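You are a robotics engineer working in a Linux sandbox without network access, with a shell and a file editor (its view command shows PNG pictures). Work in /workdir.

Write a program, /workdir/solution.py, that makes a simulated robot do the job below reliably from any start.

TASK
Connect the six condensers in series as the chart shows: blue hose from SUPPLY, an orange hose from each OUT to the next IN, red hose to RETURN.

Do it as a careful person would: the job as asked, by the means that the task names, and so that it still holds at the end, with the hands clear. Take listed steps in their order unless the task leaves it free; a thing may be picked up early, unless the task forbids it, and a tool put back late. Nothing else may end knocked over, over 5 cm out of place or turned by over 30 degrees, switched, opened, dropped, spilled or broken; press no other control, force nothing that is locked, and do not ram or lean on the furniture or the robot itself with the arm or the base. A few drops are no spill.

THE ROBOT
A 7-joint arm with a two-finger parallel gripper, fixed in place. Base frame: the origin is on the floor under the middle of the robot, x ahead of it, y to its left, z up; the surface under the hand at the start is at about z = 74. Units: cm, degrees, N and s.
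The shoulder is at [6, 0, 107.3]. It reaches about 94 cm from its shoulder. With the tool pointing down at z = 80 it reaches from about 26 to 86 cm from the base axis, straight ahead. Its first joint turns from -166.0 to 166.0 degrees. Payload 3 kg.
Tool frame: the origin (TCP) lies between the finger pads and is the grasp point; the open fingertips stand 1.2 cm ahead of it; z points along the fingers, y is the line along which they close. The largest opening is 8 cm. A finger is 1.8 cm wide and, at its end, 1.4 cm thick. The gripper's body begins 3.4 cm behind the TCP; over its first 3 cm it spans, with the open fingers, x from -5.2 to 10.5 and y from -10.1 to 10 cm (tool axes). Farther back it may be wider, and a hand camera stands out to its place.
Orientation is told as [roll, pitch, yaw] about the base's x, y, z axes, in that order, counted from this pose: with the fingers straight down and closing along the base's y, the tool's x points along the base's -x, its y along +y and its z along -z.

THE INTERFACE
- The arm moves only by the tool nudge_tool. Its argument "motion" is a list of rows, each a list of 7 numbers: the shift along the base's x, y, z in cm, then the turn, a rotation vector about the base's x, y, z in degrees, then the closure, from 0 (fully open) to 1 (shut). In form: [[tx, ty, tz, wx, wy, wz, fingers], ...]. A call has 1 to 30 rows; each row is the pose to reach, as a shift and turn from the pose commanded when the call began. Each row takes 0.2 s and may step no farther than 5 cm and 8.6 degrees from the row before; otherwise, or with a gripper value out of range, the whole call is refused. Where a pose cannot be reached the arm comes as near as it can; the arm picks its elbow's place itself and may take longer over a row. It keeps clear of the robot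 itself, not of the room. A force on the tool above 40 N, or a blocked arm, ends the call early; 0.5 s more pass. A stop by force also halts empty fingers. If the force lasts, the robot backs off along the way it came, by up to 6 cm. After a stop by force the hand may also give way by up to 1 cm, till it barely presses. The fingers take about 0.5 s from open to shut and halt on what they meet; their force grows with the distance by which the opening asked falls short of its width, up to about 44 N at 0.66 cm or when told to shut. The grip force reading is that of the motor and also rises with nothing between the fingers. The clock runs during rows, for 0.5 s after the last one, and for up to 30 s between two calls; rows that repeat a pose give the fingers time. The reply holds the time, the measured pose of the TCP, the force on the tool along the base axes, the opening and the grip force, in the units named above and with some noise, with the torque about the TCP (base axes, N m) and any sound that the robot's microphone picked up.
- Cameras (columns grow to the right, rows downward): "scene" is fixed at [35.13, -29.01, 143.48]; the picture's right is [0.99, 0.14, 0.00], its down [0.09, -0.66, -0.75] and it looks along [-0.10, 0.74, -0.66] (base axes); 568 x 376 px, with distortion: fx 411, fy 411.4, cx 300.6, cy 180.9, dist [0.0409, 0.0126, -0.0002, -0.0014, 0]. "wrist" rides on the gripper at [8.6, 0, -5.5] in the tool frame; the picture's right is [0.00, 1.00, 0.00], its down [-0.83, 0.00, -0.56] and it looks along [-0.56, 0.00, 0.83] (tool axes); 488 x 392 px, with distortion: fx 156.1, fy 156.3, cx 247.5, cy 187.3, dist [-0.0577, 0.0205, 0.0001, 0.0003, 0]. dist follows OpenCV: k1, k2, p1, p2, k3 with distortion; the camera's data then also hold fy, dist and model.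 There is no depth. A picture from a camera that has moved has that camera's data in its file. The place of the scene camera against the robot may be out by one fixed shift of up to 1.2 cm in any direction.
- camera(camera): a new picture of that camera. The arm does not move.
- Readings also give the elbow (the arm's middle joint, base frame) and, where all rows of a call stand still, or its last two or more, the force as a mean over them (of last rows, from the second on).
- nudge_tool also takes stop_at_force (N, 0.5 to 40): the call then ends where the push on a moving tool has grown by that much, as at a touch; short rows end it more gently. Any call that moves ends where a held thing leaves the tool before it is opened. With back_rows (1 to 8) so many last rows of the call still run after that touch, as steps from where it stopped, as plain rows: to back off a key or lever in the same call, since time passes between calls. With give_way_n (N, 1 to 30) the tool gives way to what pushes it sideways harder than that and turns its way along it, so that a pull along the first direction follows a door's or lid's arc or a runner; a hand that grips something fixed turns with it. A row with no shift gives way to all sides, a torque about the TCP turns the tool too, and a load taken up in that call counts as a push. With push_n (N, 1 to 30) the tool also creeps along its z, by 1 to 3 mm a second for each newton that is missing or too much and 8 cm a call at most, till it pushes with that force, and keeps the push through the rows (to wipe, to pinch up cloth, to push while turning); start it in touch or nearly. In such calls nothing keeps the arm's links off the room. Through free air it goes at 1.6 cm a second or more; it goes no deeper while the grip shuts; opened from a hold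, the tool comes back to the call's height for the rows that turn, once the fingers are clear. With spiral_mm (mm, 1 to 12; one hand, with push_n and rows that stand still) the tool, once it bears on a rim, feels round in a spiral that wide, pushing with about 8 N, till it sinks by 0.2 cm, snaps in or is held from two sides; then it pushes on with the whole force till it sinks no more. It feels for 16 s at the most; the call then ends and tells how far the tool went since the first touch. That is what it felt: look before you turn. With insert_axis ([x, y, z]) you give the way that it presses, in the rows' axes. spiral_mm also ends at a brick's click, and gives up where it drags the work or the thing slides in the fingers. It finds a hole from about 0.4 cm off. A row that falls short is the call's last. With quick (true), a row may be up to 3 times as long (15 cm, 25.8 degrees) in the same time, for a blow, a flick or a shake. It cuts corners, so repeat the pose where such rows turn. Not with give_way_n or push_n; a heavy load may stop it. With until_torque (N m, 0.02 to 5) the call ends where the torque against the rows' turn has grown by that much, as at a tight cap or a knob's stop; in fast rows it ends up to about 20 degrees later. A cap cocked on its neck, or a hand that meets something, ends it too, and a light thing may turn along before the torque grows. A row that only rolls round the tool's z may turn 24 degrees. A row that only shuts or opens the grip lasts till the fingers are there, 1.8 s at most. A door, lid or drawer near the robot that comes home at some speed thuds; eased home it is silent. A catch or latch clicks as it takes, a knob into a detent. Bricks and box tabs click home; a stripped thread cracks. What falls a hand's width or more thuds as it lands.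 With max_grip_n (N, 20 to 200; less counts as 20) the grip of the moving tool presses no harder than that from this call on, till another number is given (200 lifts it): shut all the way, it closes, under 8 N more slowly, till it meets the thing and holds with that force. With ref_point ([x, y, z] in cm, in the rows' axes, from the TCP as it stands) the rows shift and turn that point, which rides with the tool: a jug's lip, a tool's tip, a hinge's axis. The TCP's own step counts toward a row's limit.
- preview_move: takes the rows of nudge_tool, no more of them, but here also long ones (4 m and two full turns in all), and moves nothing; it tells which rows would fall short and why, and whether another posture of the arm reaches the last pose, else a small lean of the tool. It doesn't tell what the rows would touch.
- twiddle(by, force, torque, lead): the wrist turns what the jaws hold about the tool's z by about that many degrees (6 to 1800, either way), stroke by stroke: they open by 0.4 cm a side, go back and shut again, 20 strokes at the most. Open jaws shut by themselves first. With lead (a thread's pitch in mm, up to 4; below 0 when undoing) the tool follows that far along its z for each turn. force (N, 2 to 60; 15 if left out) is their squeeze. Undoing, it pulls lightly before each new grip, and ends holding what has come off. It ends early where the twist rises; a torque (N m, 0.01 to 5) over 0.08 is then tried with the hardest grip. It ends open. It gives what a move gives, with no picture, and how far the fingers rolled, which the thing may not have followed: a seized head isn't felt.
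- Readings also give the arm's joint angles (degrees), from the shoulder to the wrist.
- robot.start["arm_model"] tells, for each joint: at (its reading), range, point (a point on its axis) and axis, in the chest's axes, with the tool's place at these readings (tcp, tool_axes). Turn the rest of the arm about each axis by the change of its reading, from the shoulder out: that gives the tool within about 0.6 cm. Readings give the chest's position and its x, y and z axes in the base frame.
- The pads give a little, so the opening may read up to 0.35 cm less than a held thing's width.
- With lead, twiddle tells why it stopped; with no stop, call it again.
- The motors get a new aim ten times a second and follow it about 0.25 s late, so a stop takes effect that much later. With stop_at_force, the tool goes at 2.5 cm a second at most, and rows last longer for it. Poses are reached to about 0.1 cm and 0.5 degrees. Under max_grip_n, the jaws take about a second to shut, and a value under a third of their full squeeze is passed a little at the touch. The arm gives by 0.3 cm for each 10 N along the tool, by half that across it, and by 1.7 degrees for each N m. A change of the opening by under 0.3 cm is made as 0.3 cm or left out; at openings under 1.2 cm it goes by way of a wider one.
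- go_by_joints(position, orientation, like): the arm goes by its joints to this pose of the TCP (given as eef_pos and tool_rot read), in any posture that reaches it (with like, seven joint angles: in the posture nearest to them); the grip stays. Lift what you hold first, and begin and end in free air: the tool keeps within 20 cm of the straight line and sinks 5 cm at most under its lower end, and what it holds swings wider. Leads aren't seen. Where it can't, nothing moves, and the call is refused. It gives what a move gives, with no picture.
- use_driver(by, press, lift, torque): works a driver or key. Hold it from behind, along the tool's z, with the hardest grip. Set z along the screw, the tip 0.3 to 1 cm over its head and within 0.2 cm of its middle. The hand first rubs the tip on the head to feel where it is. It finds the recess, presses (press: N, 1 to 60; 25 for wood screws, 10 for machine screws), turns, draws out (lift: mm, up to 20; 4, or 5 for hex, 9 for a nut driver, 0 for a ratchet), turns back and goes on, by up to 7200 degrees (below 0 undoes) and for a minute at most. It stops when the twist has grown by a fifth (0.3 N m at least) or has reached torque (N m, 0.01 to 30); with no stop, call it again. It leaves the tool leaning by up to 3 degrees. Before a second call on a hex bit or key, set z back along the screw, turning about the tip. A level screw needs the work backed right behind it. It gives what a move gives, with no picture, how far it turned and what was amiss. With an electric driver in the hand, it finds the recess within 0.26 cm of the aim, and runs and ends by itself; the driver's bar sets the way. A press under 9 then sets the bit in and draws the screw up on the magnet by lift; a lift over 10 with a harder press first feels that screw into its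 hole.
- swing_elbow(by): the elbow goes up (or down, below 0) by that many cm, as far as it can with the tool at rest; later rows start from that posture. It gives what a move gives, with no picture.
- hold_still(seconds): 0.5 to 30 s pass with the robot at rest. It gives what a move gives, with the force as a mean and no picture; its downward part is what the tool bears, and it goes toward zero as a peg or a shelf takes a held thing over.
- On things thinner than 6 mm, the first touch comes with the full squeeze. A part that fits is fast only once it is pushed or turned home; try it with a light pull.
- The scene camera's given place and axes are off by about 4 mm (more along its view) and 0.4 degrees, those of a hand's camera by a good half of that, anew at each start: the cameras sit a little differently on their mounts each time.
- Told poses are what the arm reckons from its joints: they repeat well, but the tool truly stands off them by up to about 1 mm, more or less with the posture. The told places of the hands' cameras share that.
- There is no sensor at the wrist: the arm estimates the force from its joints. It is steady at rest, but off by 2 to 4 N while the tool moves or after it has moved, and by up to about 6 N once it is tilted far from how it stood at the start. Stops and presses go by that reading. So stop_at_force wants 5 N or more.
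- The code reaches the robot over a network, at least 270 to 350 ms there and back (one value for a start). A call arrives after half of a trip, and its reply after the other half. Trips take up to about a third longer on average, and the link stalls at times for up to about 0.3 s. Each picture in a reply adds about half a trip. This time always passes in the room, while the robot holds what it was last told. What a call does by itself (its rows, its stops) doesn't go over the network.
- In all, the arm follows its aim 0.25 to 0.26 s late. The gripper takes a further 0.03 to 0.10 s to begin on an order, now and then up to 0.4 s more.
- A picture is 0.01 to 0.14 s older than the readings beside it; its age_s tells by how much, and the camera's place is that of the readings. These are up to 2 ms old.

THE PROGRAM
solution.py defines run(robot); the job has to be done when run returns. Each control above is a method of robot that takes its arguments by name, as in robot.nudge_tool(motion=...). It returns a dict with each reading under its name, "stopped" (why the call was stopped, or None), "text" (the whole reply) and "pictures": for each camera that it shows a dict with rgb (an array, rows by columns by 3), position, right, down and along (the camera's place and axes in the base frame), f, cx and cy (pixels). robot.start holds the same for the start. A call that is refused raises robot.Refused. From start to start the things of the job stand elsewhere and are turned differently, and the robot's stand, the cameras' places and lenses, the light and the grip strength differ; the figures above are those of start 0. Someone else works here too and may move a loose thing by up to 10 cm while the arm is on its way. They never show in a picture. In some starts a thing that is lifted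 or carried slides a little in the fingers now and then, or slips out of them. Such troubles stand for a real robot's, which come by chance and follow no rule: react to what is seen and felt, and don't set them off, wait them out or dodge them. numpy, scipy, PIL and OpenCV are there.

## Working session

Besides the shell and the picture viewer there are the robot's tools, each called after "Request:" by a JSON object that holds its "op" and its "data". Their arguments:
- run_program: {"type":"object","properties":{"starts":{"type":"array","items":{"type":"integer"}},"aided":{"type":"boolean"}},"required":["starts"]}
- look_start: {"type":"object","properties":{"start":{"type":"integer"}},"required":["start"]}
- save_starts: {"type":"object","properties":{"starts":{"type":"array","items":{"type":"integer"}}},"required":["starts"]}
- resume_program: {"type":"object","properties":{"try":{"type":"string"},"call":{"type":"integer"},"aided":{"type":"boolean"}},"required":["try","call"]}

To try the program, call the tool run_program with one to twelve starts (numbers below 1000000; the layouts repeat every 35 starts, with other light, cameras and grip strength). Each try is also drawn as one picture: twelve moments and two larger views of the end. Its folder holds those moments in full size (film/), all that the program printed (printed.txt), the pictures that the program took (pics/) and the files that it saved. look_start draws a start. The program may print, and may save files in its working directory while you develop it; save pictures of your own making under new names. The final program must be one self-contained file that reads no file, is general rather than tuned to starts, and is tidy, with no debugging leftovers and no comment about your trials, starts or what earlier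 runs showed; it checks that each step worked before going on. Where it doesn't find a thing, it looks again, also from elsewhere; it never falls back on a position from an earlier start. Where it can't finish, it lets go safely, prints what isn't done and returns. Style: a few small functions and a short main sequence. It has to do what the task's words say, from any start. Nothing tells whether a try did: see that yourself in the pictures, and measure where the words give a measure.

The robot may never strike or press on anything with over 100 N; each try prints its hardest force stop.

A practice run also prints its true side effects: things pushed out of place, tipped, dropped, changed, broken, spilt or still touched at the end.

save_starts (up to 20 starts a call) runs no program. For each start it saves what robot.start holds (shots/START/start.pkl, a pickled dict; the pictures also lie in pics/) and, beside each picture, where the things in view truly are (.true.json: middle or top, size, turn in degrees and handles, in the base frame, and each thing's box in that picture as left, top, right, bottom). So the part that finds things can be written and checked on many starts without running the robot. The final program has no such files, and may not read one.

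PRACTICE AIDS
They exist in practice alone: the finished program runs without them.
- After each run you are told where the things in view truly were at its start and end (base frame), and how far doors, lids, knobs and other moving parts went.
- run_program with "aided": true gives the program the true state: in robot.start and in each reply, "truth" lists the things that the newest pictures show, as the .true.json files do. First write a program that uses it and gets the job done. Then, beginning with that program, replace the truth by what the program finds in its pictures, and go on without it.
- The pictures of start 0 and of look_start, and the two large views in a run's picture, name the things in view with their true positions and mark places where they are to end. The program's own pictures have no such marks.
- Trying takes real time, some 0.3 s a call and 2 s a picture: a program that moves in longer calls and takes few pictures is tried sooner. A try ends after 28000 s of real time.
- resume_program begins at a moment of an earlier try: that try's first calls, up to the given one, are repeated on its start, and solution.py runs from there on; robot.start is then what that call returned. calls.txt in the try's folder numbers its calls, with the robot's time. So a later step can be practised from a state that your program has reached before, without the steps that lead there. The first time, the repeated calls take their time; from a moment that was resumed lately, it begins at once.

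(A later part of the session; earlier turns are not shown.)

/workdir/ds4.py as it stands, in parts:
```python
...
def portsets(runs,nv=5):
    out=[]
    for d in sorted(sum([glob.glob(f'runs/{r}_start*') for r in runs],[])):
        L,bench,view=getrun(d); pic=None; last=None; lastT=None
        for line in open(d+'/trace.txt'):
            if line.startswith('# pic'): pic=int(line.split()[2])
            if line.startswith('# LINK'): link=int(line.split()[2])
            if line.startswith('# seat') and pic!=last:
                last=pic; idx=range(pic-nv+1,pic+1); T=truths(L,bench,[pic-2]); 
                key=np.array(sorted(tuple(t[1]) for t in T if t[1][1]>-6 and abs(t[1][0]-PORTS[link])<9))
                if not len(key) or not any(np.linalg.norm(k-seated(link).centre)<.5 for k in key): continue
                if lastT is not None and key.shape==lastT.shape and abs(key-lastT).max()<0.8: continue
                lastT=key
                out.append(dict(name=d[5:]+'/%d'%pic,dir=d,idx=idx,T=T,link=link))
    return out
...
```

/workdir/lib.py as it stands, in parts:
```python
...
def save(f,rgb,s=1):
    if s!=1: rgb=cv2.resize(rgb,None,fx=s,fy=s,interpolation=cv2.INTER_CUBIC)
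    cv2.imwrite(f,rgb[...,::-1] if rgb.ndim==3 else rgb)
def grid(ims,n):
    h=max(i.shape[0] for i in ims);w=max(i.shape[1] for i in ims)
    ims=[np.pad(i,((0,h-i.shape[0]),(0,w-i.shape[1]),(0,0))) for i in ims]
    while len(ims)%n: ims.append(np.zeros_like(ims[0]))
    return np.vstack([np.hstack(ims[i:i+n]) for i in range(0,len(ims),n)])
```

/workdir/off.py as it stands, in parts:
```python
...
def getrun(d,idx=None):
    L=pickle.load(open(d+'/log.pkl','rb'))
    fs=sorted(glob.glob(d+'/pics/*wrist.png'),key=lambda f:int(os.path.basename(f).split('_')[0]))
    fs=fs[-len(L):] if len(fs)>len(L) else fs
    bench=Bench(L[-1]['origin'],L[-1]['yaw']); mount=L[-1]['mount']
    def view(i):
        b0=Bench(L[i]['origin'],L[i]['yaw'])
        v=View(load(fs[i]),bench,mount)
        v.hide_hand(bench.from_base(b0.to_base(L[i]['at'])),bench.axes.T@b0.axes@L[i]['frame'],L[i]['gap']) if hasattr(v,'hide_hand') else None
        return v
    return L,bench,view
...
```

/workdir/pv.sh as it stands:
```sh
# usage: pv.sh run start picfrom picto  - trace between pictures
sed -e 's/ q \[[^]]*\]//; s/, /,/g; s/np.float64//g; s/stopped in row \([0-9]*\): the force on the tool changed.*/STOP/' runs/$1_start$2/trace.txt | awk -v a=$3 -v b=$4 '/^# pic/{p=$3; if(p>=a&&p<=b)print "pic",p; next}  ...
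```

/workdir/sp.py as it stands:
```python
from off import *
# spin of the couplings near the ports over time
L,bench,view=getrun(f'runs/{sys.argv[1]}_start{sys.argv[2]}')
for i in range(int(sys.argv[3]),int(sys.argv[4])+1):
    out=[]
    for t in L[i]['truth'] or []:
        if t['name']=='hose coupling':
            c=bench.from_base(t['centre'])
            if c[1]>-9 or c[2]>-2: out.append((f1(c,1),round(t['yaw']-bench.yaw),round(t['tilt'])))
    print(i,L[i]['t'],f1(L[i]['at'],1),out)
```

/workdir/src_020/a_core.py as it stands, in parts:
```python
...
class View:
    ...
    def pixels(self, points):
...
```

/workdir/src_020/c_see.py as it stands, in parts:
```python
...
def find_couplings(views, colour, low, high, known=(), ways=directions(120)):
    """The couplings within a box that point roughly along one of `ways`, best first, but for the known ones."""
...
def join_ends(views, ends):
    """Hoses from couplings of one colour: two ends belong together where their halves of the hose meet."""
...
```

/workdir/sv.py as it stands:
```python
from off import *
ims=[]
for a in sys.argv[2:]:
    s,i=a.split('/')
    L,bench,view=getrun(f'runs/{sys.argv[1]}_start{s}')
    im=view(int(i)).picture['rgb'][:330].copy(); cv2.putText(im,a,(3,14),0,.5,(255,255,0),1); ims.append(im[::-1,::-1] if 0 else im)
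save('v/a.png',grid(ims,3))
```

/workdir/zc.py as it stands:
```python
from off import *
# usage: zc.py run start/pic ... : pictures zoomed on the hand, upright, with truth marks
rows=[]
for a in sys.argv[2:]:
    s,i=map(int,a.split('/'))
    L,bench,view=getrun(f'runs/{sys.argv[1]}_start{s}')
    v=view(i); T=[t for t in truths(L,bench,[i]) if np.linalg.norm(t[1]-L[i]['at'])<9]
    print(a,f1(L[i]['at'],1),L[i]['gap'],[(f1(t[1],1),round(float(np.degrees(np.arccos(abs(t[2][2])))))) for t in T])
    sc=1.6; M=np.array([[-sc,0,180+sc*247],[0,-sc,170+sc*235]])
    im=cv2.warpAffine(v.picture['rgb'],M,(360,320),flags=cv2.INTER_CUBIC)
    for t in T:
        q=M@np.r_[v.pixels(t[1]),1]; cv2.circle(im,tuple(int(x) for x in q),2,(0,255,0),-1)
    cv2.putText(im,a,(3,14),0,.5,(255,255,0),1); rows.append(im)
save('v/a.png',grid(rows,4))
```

```bash
cd /workdir && SKIP='^t \|^# found\|^# pair\|^# cand' W=150 sh pv.sh 020 4 77 90 | awk '/poke/{if(n++%10>2)next}1'; python sp.py 020 4 77 84 | cut -c1-160; SKIP='^t \|^# found\|^# pair\|^# cand' W=150 sh pv.sh 020 8 21 24 | awk '/poke/{if(n++%10>2)next}1';  python sp.py 020 8 21 24 | cut -c1-160; python zc.py 020 4/77 4/78 4/79 4/80 8/21 8/22 8/23 8/24
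```

```text
pic 77
# close [1.13,2.26,1.66] [-0.52,-0.22,-0.82] -> [1.13,2.36,1.71] [-0.53,-0.18,-0.83] [1.16,2.49,1.71] 0.77
# held [0.37,0.0,0.65] [0.81,-0.0,0.58]
pic 78
# in hand [0.37,0.0,0.65] [0.81,-0.0,0.58] -> [0.25,0.14,0.64] 63.02 1.1
# poke [0.0,0.0,0.0] [0.05,0.02,0.02]
# poke [0.0,-0.3,0.0] [0.05,-0.26,-0.02]
# poke [0.0,0.3,0.0] [0.01,0.36,-0.28]
pic 79
pic 80
# in hand [0.25,0.14,0.64] [0.89,0.0,0.45] -> [0.24,0.11,0.6] 65.73 2.04
# poke [0.0,0.0,0.0] [-0.02,0.13,-0.18]
# poke [0.0,-0.3,0.0] [-0.05,-0.31,0.2]
# poke [0.0,0.3,0.0] [0.01,0.21,-0.24]
pic 81
pic 82
# in hand [0.24,0.11,0.6] [0.91,0.0,0.41] -> [0.27,0.12,0.59] 65.7 2.04
# poke [0.0,0.0,0.0] [-0.01,0.14,-0.25]
# poke [0.0,-0.3,0.0] [-0.08,-0.28,0.26]
# poke [0.0,0.3,0.0] [-0.02,0.19,-0.28]
pic 83
77 684.3 [-0.1, -0.3, 3.3] [([1.1, 2.3, 1.6], 254, 36), ([4.8, 0.1, 1.0], 248, 1)]
78 695.7 [-0.0, -0.3, 4.8] [([0.0, -0.0, 4.1], -78, 16), ([4.8, 0.1, 1.0], 248, 1)]
79 763.0 [2.3, -8.5, 4.7] [([2.4, -8.2, 4.0], -78, 16), ([4.8, 0.1, 1.0], 248, 1)]
80 767.6 [0.2, -0.0, 4.6] [([0.2, 0.3, 3.9], -78, 15), ([4.8, 0.1, 1.0], 248, 1)]
81 838.1 [2.2, -8.5, 4.7] [([2.2, -8.2, 4.0], -78, 14), ([4.8, 0.1, 1.0], 249, 1)]
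82 842.7 [0.2, 0.0, 4.4] [([0.1, 0.4, 3.8], -78, 14), ([4.8, 0.1, 1.0], 249, 1)]
83 921.5 [-8.6, -10.5, 7.5] [([2.5, -0.6, 1.6], 253, 39), ([4.8, 0.1, 1.0], 249, 1)]
pic 21
# close [-3.71,-3.08,0.41] [-0.55,0.15,-0.82] -> [-3.71,-3.09,0.4] [-0.55,0.16,-0.82] [-3.55,-2.9,0.44] 0.67
# held [-0.04,-0.0,1.22] [0.7,-0.0,0.72]
pic 22
# in hand [-0.04,-0.0,1.22] [0.7,-0.0,0.72] -> [0.09,0.17,1.55] 45.09 1.1
# poke [0.0,0.0,0.0] [0.04,0.01,-0.27]
# poke [0.0,-0.3,0.0] [-0.05,-0.31,-0.09]
# poke [0.0,0.3,0.0] [-0.06,0.34,0.19]
pic 23
pic 24
# in hand [0.09,0.17,1.55] [0.71,-0.0,0.71] -> [-0.28,0.09,1.78] 46.56 2.04
21 194.2 [-5.1, -6.0, 0.7] [([-3.6, -3.2, 0.3], 127, 35), ([0.2, -0.1, 0.9], 137, 1)]
22 206.6 [4.7, -0.9, 4.9] [([4.7, 0.3, 3.6], 157, 12), ([0.3, -0.0, 1.0], 138, 4)]
23 280.8 [2.5, -8.1, 4.7] [([2.6, -7.6, 3.0], 160, 39), ([0.2, -0.0, 1.0], 138, 2)]
24 286.4 [4.8, -1.1, 5.2] [([4.9, 0.2, 4.0], 155, 7), ([0.2, -0.0, 1.0], 138, 2)]
4/77 [-0.1, -0.3, 3.3] 2.63 [([1.1, 2.3, 1.6], 36), ([4.8, 0.1, 1.0], 1)]
4/78 [-0.0, -0.3, 4.8] 1.18 [([0.0, -0.0, 4.1], 16), ([4.8, 0.1, 1.0], 1)]
4/79 [2.3, -8.5, 4.7] 1.18 [([2.4, -8.2, 4.0], 16)]
4/80 [0.2, -0.0, 4.6] 1.18 [([0.2, 0.3, 3.9], 15), ([4.8, 0.1, 1.0], 1)]
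8/21 [-5.1, -6.0, 0.7] 2.63 [([-3.6, -3.2, 0.3], 35), ([0.2, -0.1, 0.9], 1)]
8/22 [4.7, -0.9, 4.9] 1.12 [([4.7, 0.3, 3.6], 12), ([0.3, -0.0, 1.0], 4)]
8/23 [2.5, -8.1, 4.7] 1.08 [([2.6, -7.6, 3.0], 39)]
8/24 [4.8, -1.1, 5.2] 1.08 [([4.9, 0.2, 4.0], 7), ([0.2, -0.0, 1.0], 2)]Traceback (most recent call last):
  File "/workdir/sp.py", line 6, in <module>
    for t in L[i]['truth'] or []:
             ~^^^
IndexError: list index out of range
```

View /workdir/v/a.png

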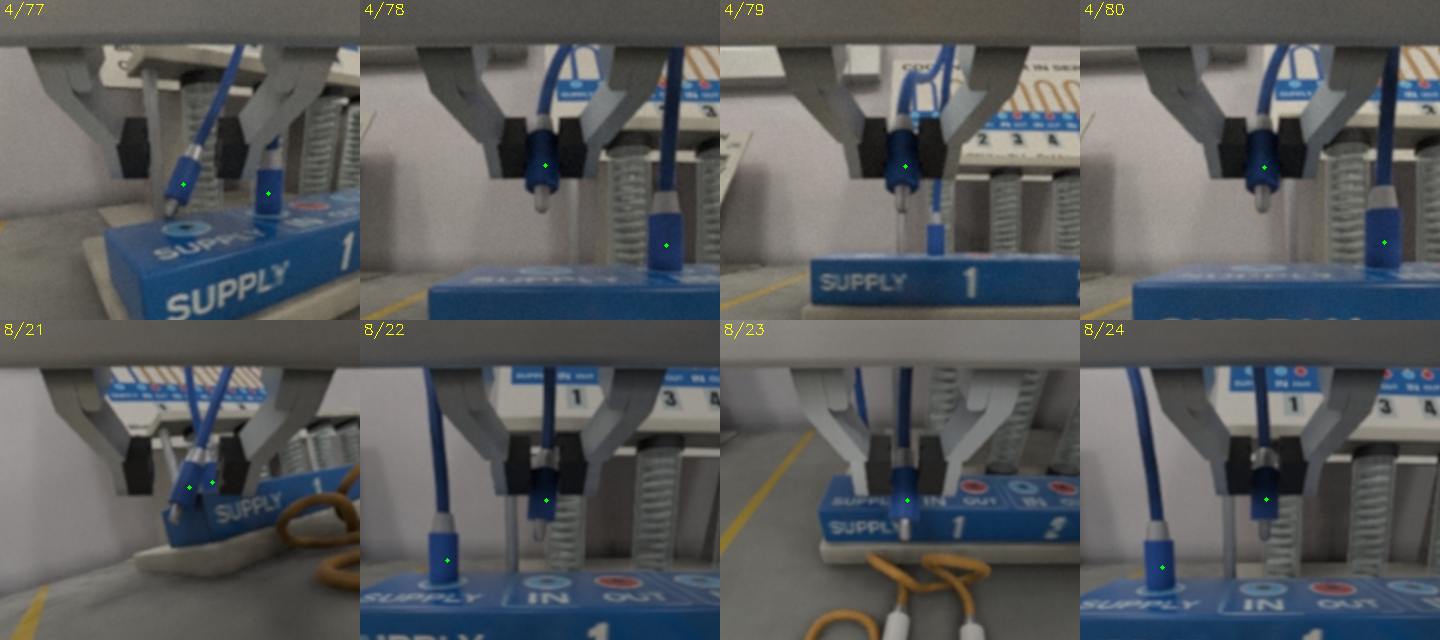

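```bash
cd /workdir && cat > zq.py <<'E'
from off import *
# usage: zq.py run start/pic/u/n/z ... : zoomed views pic..pic+4 about a point
rows=[]
for a in sys.argv[2:]:
    s,i,*c=map(float,a.split('/')); s,i,c=int(s),int(i),np.array(c)
    L,bench,view=getrun(f'runs/{sys.argv[1]}_start{s}')
    for k in range(i,i+5):
        v=view(k); p=v.pixels(c); sc=np.linalg.norm(v.eye-c)/156*20
        M=np.array([[-sc,0,140+sc*p[0]],[0,-sc,125+sc*p[1]]])
        im=cv2.warpAffine(v.picture['rgb'],M,(280,250),flags=cv2.INTER_CUBIC)
        cv2.putText(im,f'{s}/{k}',(3,14),0,.5,(255,255,0),1); rows.append(im)
save('v/a.png',grid(rows,5))
E
SKIP='^t ' sh pv.sh 020 18 26 27; python zq.py 020 18/22/0/-4.4/-2 10/29/2.3/-4.5/-2
```

```text
pic 26
# found 2 [-1.1,-3.2,-0.3] [-0.8,0.5,-0.2] 0.43
# found 2 [0.0,-0.1,1.1] [-0.0,-0.1,-1.0] 0.58
# found 2 [0.0,0.1,1.1] [-0.0,0.0,-1.0] 0.57
# found 2 [-1.1,-3.2,-0.3] [-0.8,0.5,-0.2] 0.42
# found 2 [0.0,0.0,1.1] [0.1,-0.1,1.0] 0.48
# found 2 [0.1,-0.1,0.9] [-0.1,0.4,0.9] 0.43
pic 27
```

View /workdir/v/a.png

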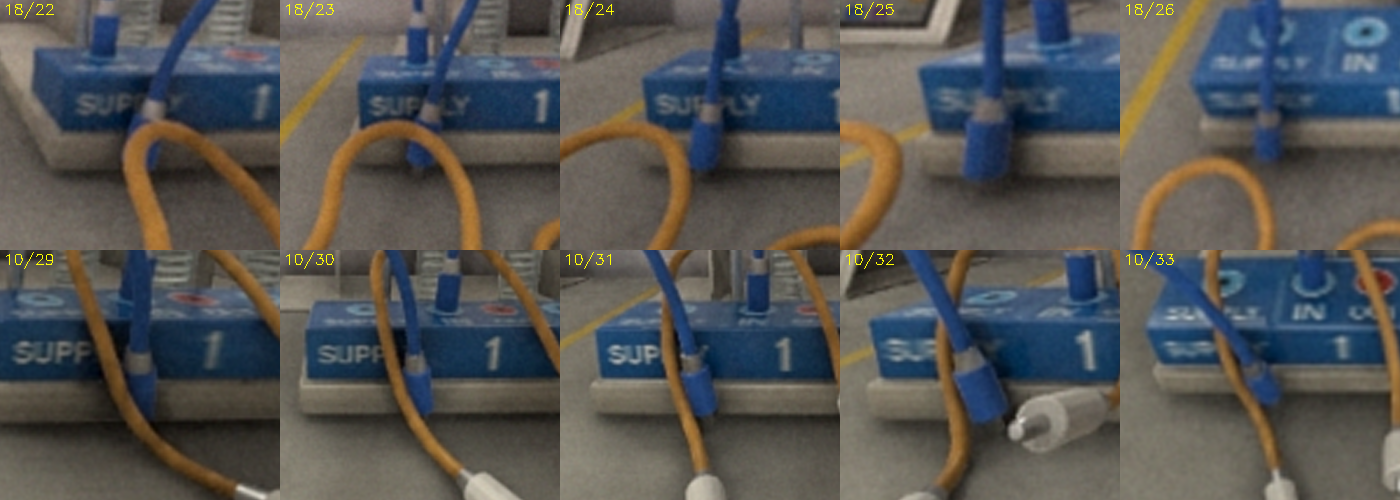

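```bash
cd /workdir && SKIP='^t \|^# found\|^pic\|^# pair\|^# free' W=200 sh pv.sh 020 20 50 89; SKIP='^t \|^# found\|^pic\|^# pair\|^# free' W=200 sh pv.sh 020 9 27 47 ; python sv.py 020 20/48 20/54 20/60 20/66 20/72 20/84 9/25 9/31 9/43
```

```text
# choices [(14.44,False,[20.0,-18.0,-4.0])]
# drag 1.65 [19.93,-18.24,-4.09] 0.75 [19.23,-24.24,-3.5]
# touch -0.9
# choices [(15.43,False,[20.0,-18.0,-4.0])]
# drag 1.72 [19.98,-18.25,-4.07] 0.74 [19.23,-24.24,-3.19]
# touch -0.35
# choices [(12.92,False,[17.0,-23.0,-4.0])]
# drag 1.38 [19.23,-24.06,-4.09] 0.75 [19.47,-23.99,-3.2]
# touch 0.17
# choices [(14.1,False,[17.0,-23.0,-4.0])]
# drag 1.45 [19.58,-23.93,-4.09] 0.76 [20.98,-23.99,-3.2]
# touch 0.17
# choices [(13.04,False,[18.0,-23.0,-4.0])]
# drag 1.35 [21.15,-23.97,-4.1] 0.76 [20.97,-23.99,-3.21]
# touch 0.16
# choices [(13.92,False,[18.0,-23.0,-4.0])]
# drag 1.49 [21.08,-23.9,-4.09] 0.75 [11.99,-23.98,-3.2]
# touch 0.17
# choices [(13.03,False,[12.0,-24.0,-4.0]),(11.92,True,[11.0,-22.0,-4.0])]
# grasp 1.22 [10.87,-20.97,-2.88] [-0.16,-0.6,-0.78] [0.21,-0.15,-0.97] 2.6 True
# close [10.69,-21.64,-3.75] [-0.57,-0.82,-0.0] -> [10.69,-21.58,-3.78] [-0.57,-0.82,-0.03] [10.68,-21.59,-3.69] 0.82
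# touch -0.14
# held [-0.13,0.0,1.27] [0.81,-0.0,0.58]
# choices [(14.0,False,[48.0,-17.0,-4.0]),(12.3,True,[48.0,-17.0,-4.0]),(12.75,True,[44.0,-15.0,-4.0]),(13.33,False,[39.0,-19.0,-4.0]),(11.63,True,[39.0,-19.0,-4.0]),(12.03,True,[35.0,-18.0,-4.0]),(12
# drag 0.32 [20.3,-11.32,-4.09] 0.68 [16.49,-19.95,-3.49]
# touch 0.11
# choices [(12.23,False,[20.0,-18.0,-4.0]),(11.05,True,[20.0,-18.0,-4.0]),(13.88,False,[48.0,-17.0,-4.0]),(12.18,True,[48.0,-17.0,-4.0]),(12.6,True,[44.0,-15.0,-4.0]),(13.55,False,[39.0,-19.0,-4.0]),(
# drag 3.27 [5.78,-6.69,-1.98] 0.0 [4.68,-13.51,-1.84]
# choices [(12.14,False,[20.0,-18.0,-4.0]),(10.98,True,[20.0,-18.0,-4.0]),(13.83,False,[48.0,-17.0,-4.0]),(12.13,True,[48.0,-17.0,-4.0]),(12.56,True,[44.0,-15.0,-4.0]),(13.34,False,[39.0,-19.0,-4.0]),
# drag 2.67 [5.48,-6.05,-2.32] 0.0 [3.07,-15.09,-1.62]
# touch -0.02
# choices [(12.15,False,[20.0,-18.0,-4.0]),(10.99,True,[20.0,-18.0,-4.0]),(13.96,False,[48.0,-17.0,-4.0]),(12.27,True,[48.0,-17.0,-4.0]),(12.67,True,[44.0,-15.0,-4.0]),(13.38,False,[39.0,-19.0,-4.0]),
# grasp 0.59 [19.18,-17.9,-3.28] [0.51,-0.47,-0.72] [0.13,-0.06,-0.99] 2.6 True
# close [19.74,-18.42,-4.09] [0.68,-0.72,0.13] -> [19.72,-18.47,-4.06] [0.69,-0.71,0.12] [19.72,-18.5,-3.83] 0.85
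# touch 0.1
# held [-0.01,-0.0,1.1] [0.81,-0.0,0.59]
```

View /workdir/v/a.png

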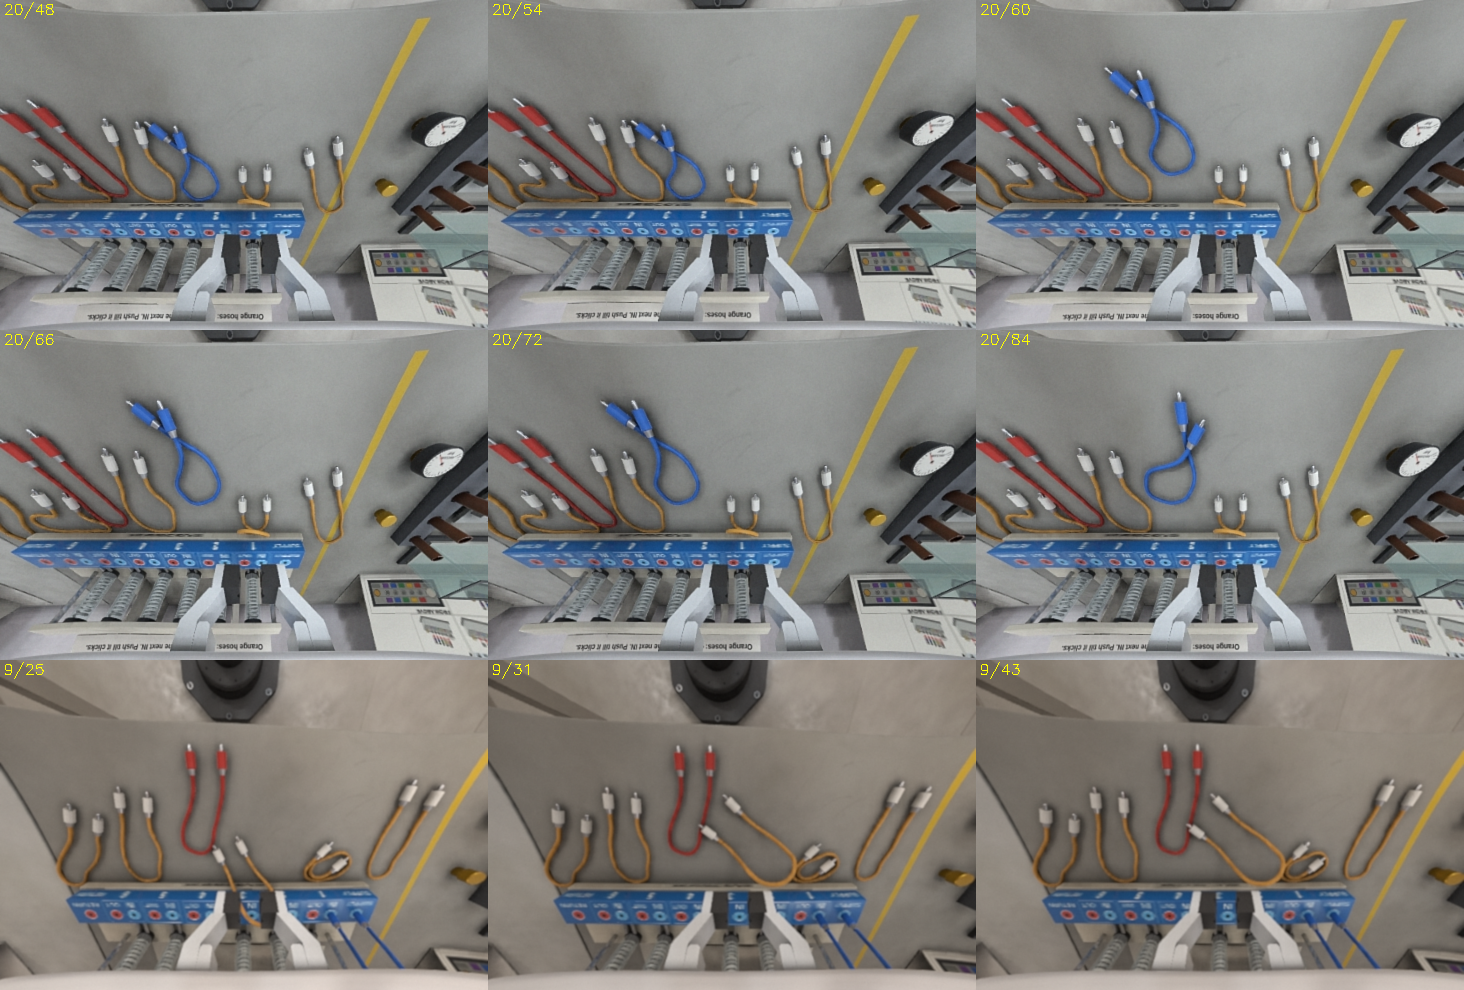

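```bash
cd /workdir && cat > t19.py <<'E'
from off import *
from multiprocessing import Pool
def one(d):
    L,bench,view=getrun(d)
    if len(L)<13: return None
    V=[view(i) for i in range(7,13)]
    H=[h for c in (0,1,2) for h in join_ends(V,find_couplings(V,c,[-18,-33,-4.7],[68,-3,-1]))]
    out=[];ims=[]
    for h in H:
        mid=np.mean([e.centre for e in h.ends],0); ext=np.linalg.norm(h.line-mid,axis=1).max()
        out.append('%s%d:%.1f/%.1f'%('orb'[h.colour],len(h.ends),ext,h.line[:,2].max()))
        if ext<12.5:
            c=h.line.mean(0); v=min(V,key=lambda v:abs(abs(v.eye[0]-c[0])-9)); p=v.pixels(c); sc=np.linalg.norm(v.eye-c)/156*11
            im=cv2.warpAffine(v.picture['rgb'],np.array([[-sc,0,90+sc*p[0]],[0,-sc,90+sc*p[1]]]),(180,180),flags=cv2.INTER_CUBIC)
            cv2.putText(im,'%s %.1f'%(d.split('start')[1],ext),(3,14),0,.5,(255,255,0),1); ims.append((ext,im))
    return d,out,ims
ds={}
for r in ('015','016','017','018','020'):
    for d in glob.glob(f'runs/{r}_start*'):
        if os.path.exists(d+'/log.pkl'): ds[int(d.split('start')[1])%35]=d
R=[r for r in Pool(4).map(one,[ds[k] for k in sorted(ds)]) if r]
for d,o,_ in R: print(d.split('/')[1],' '.join(o))
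save('v/a.png',grid([im for _,im in sorted([x for r in R for x in r[2]],key=lambda x:x[0])],8))
E
time python t19.py
```

```text
020_start0 o2:15.1/-4.2 o2:15.4/-4.1 o2:13.2/4.8 o2:10.1/-1.4 o2:12.6/-4.1 r2:15.1/-4.1 b2:12.0/-4.1
020_start1 o2:15.4/-4.1 o2:14.6/-3.7 o2:15.6/-4.2 o2:5.8/0.8 o1:15.3/1.7 o1:8.5/-2.3 r2:12.4/4.0 b2:9.8/-3.0
017_start2 o2:15.4/-4.1 o2:15.4/-4.1 o2:15.2/-4.1 o2:14.0/-4.1 o2:13.6/4.0 r2:15.1/-4.1 b2:13.2/3.7
017_start3 o2:15.5/-4.2 o2:15.6/-4.2 o2:15.4/-4.2 o2:14.7/-3.7 o2:15.4/-4.3 o1:10.1/-1.5 r2:13.5/1.5 b2:11.7/-4.1
020_start4 o2:15.3/-4.1 o2:15.1/-4.2 o2:9.2/-3.0 o2:14.0/1.9 o2:10.6/2.4 r2:15.0/-4.1 b2:15.4/-4.1
017_start5 o2:15.4/-4.2 o2:15.4/-4.1 o2:12.0/2.3 o2:15.2/-4.1 o1:10.1/-1.0 r2:15.2/-4.1 b2:15.2/-4.1
020_start8 o2:15.1/-4.0 o2:14.9/0.9 o2:8.9/-3.0 o2:5.2/-0.7 o2:11.1/-4.1 r2:15.0/-4.2 b2:15.4/-4.1
020_start9 o2:15.0/-4.2 o2:15.0/-4.2 o2:15.3/-4.2 o2:13.2/4.2 o1:6.0/-3.9 o1:6.5/-2.0 r2:14.8/-4.2 b2:15.4/-4.1
020_start10 o2:15.3/-4.2 o2:15.4/-4.2 o2:11.9/6.0 o2:15.4/-4.1 o2:6.0/0.1 r2:12.9/-4.2 b2:14.6/1.5
020_start11 o2:15.4/-4.0 o2:11.6/-4.1 o2:5.6/-1.6 o1:10.0/1.6 o1:15.1/-1.8 o1:13.3/4.7 o1:12.4/-3.3 o1:7.7/-2.0 r2:14.9/-4.1 b2:15.4/-4.1
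020_start12 o2:15.4/-4.0 o2:14.3/1.1 o2:12.1/-4.1 o2:14.6/-4.1 o1:6.7/-3.1 r2:14.7/-4.1 b2:11.3/-3.8
020_start13 o2:15.2/-4.2 o2:15.5/-4.1 o2:13.5/3.2 o2:15.1/-4.1 o2:4.7/-2.0 r2:14.8/-4.2 b2:8.9/0.9
020_start18 o2:15.5/-4.0 o2:15.6/-4.1 o2:12.9/-2.8 o2:7.4/-1.6 o2:14.6/2.2 r2:15.1/-4.1 b2:12.4/-4.1
017_start19 o2:15.4/-4.1 o2:14.7/0.9 o2:14.6/0.9 o2:14.2/-3.8 o1:24.0/0.9 r2:15.2/-4.1 b2:15.1/-3.1
020_start20 o2:15.4/-4.1 o2:14.3/-4.1 o2:6.4/0.7 o2:15.0/-4.2 o2:10.4/-4.1 r2:15.1/-4.1 b2:13.8/-4.1
017_start21 o2:15.1/-3.4 o2:15.5/-4.0 o2:15.5/-4.2 o2:13.5/3.7 o2:14.8/-1.5 r2:15.0/-4.1 b2:14.0/3.6
020_start22 o2:15.5/-4.0 o2:6.1/0.0 o2:11.6/-4.1 o2:14.4/2.9 o2:8.6/-3.4 r2:15.0/-4.1 b2:15.4/-4.1
real	4m13.394s
user	7m54.389s
sys	0m2.515s
```

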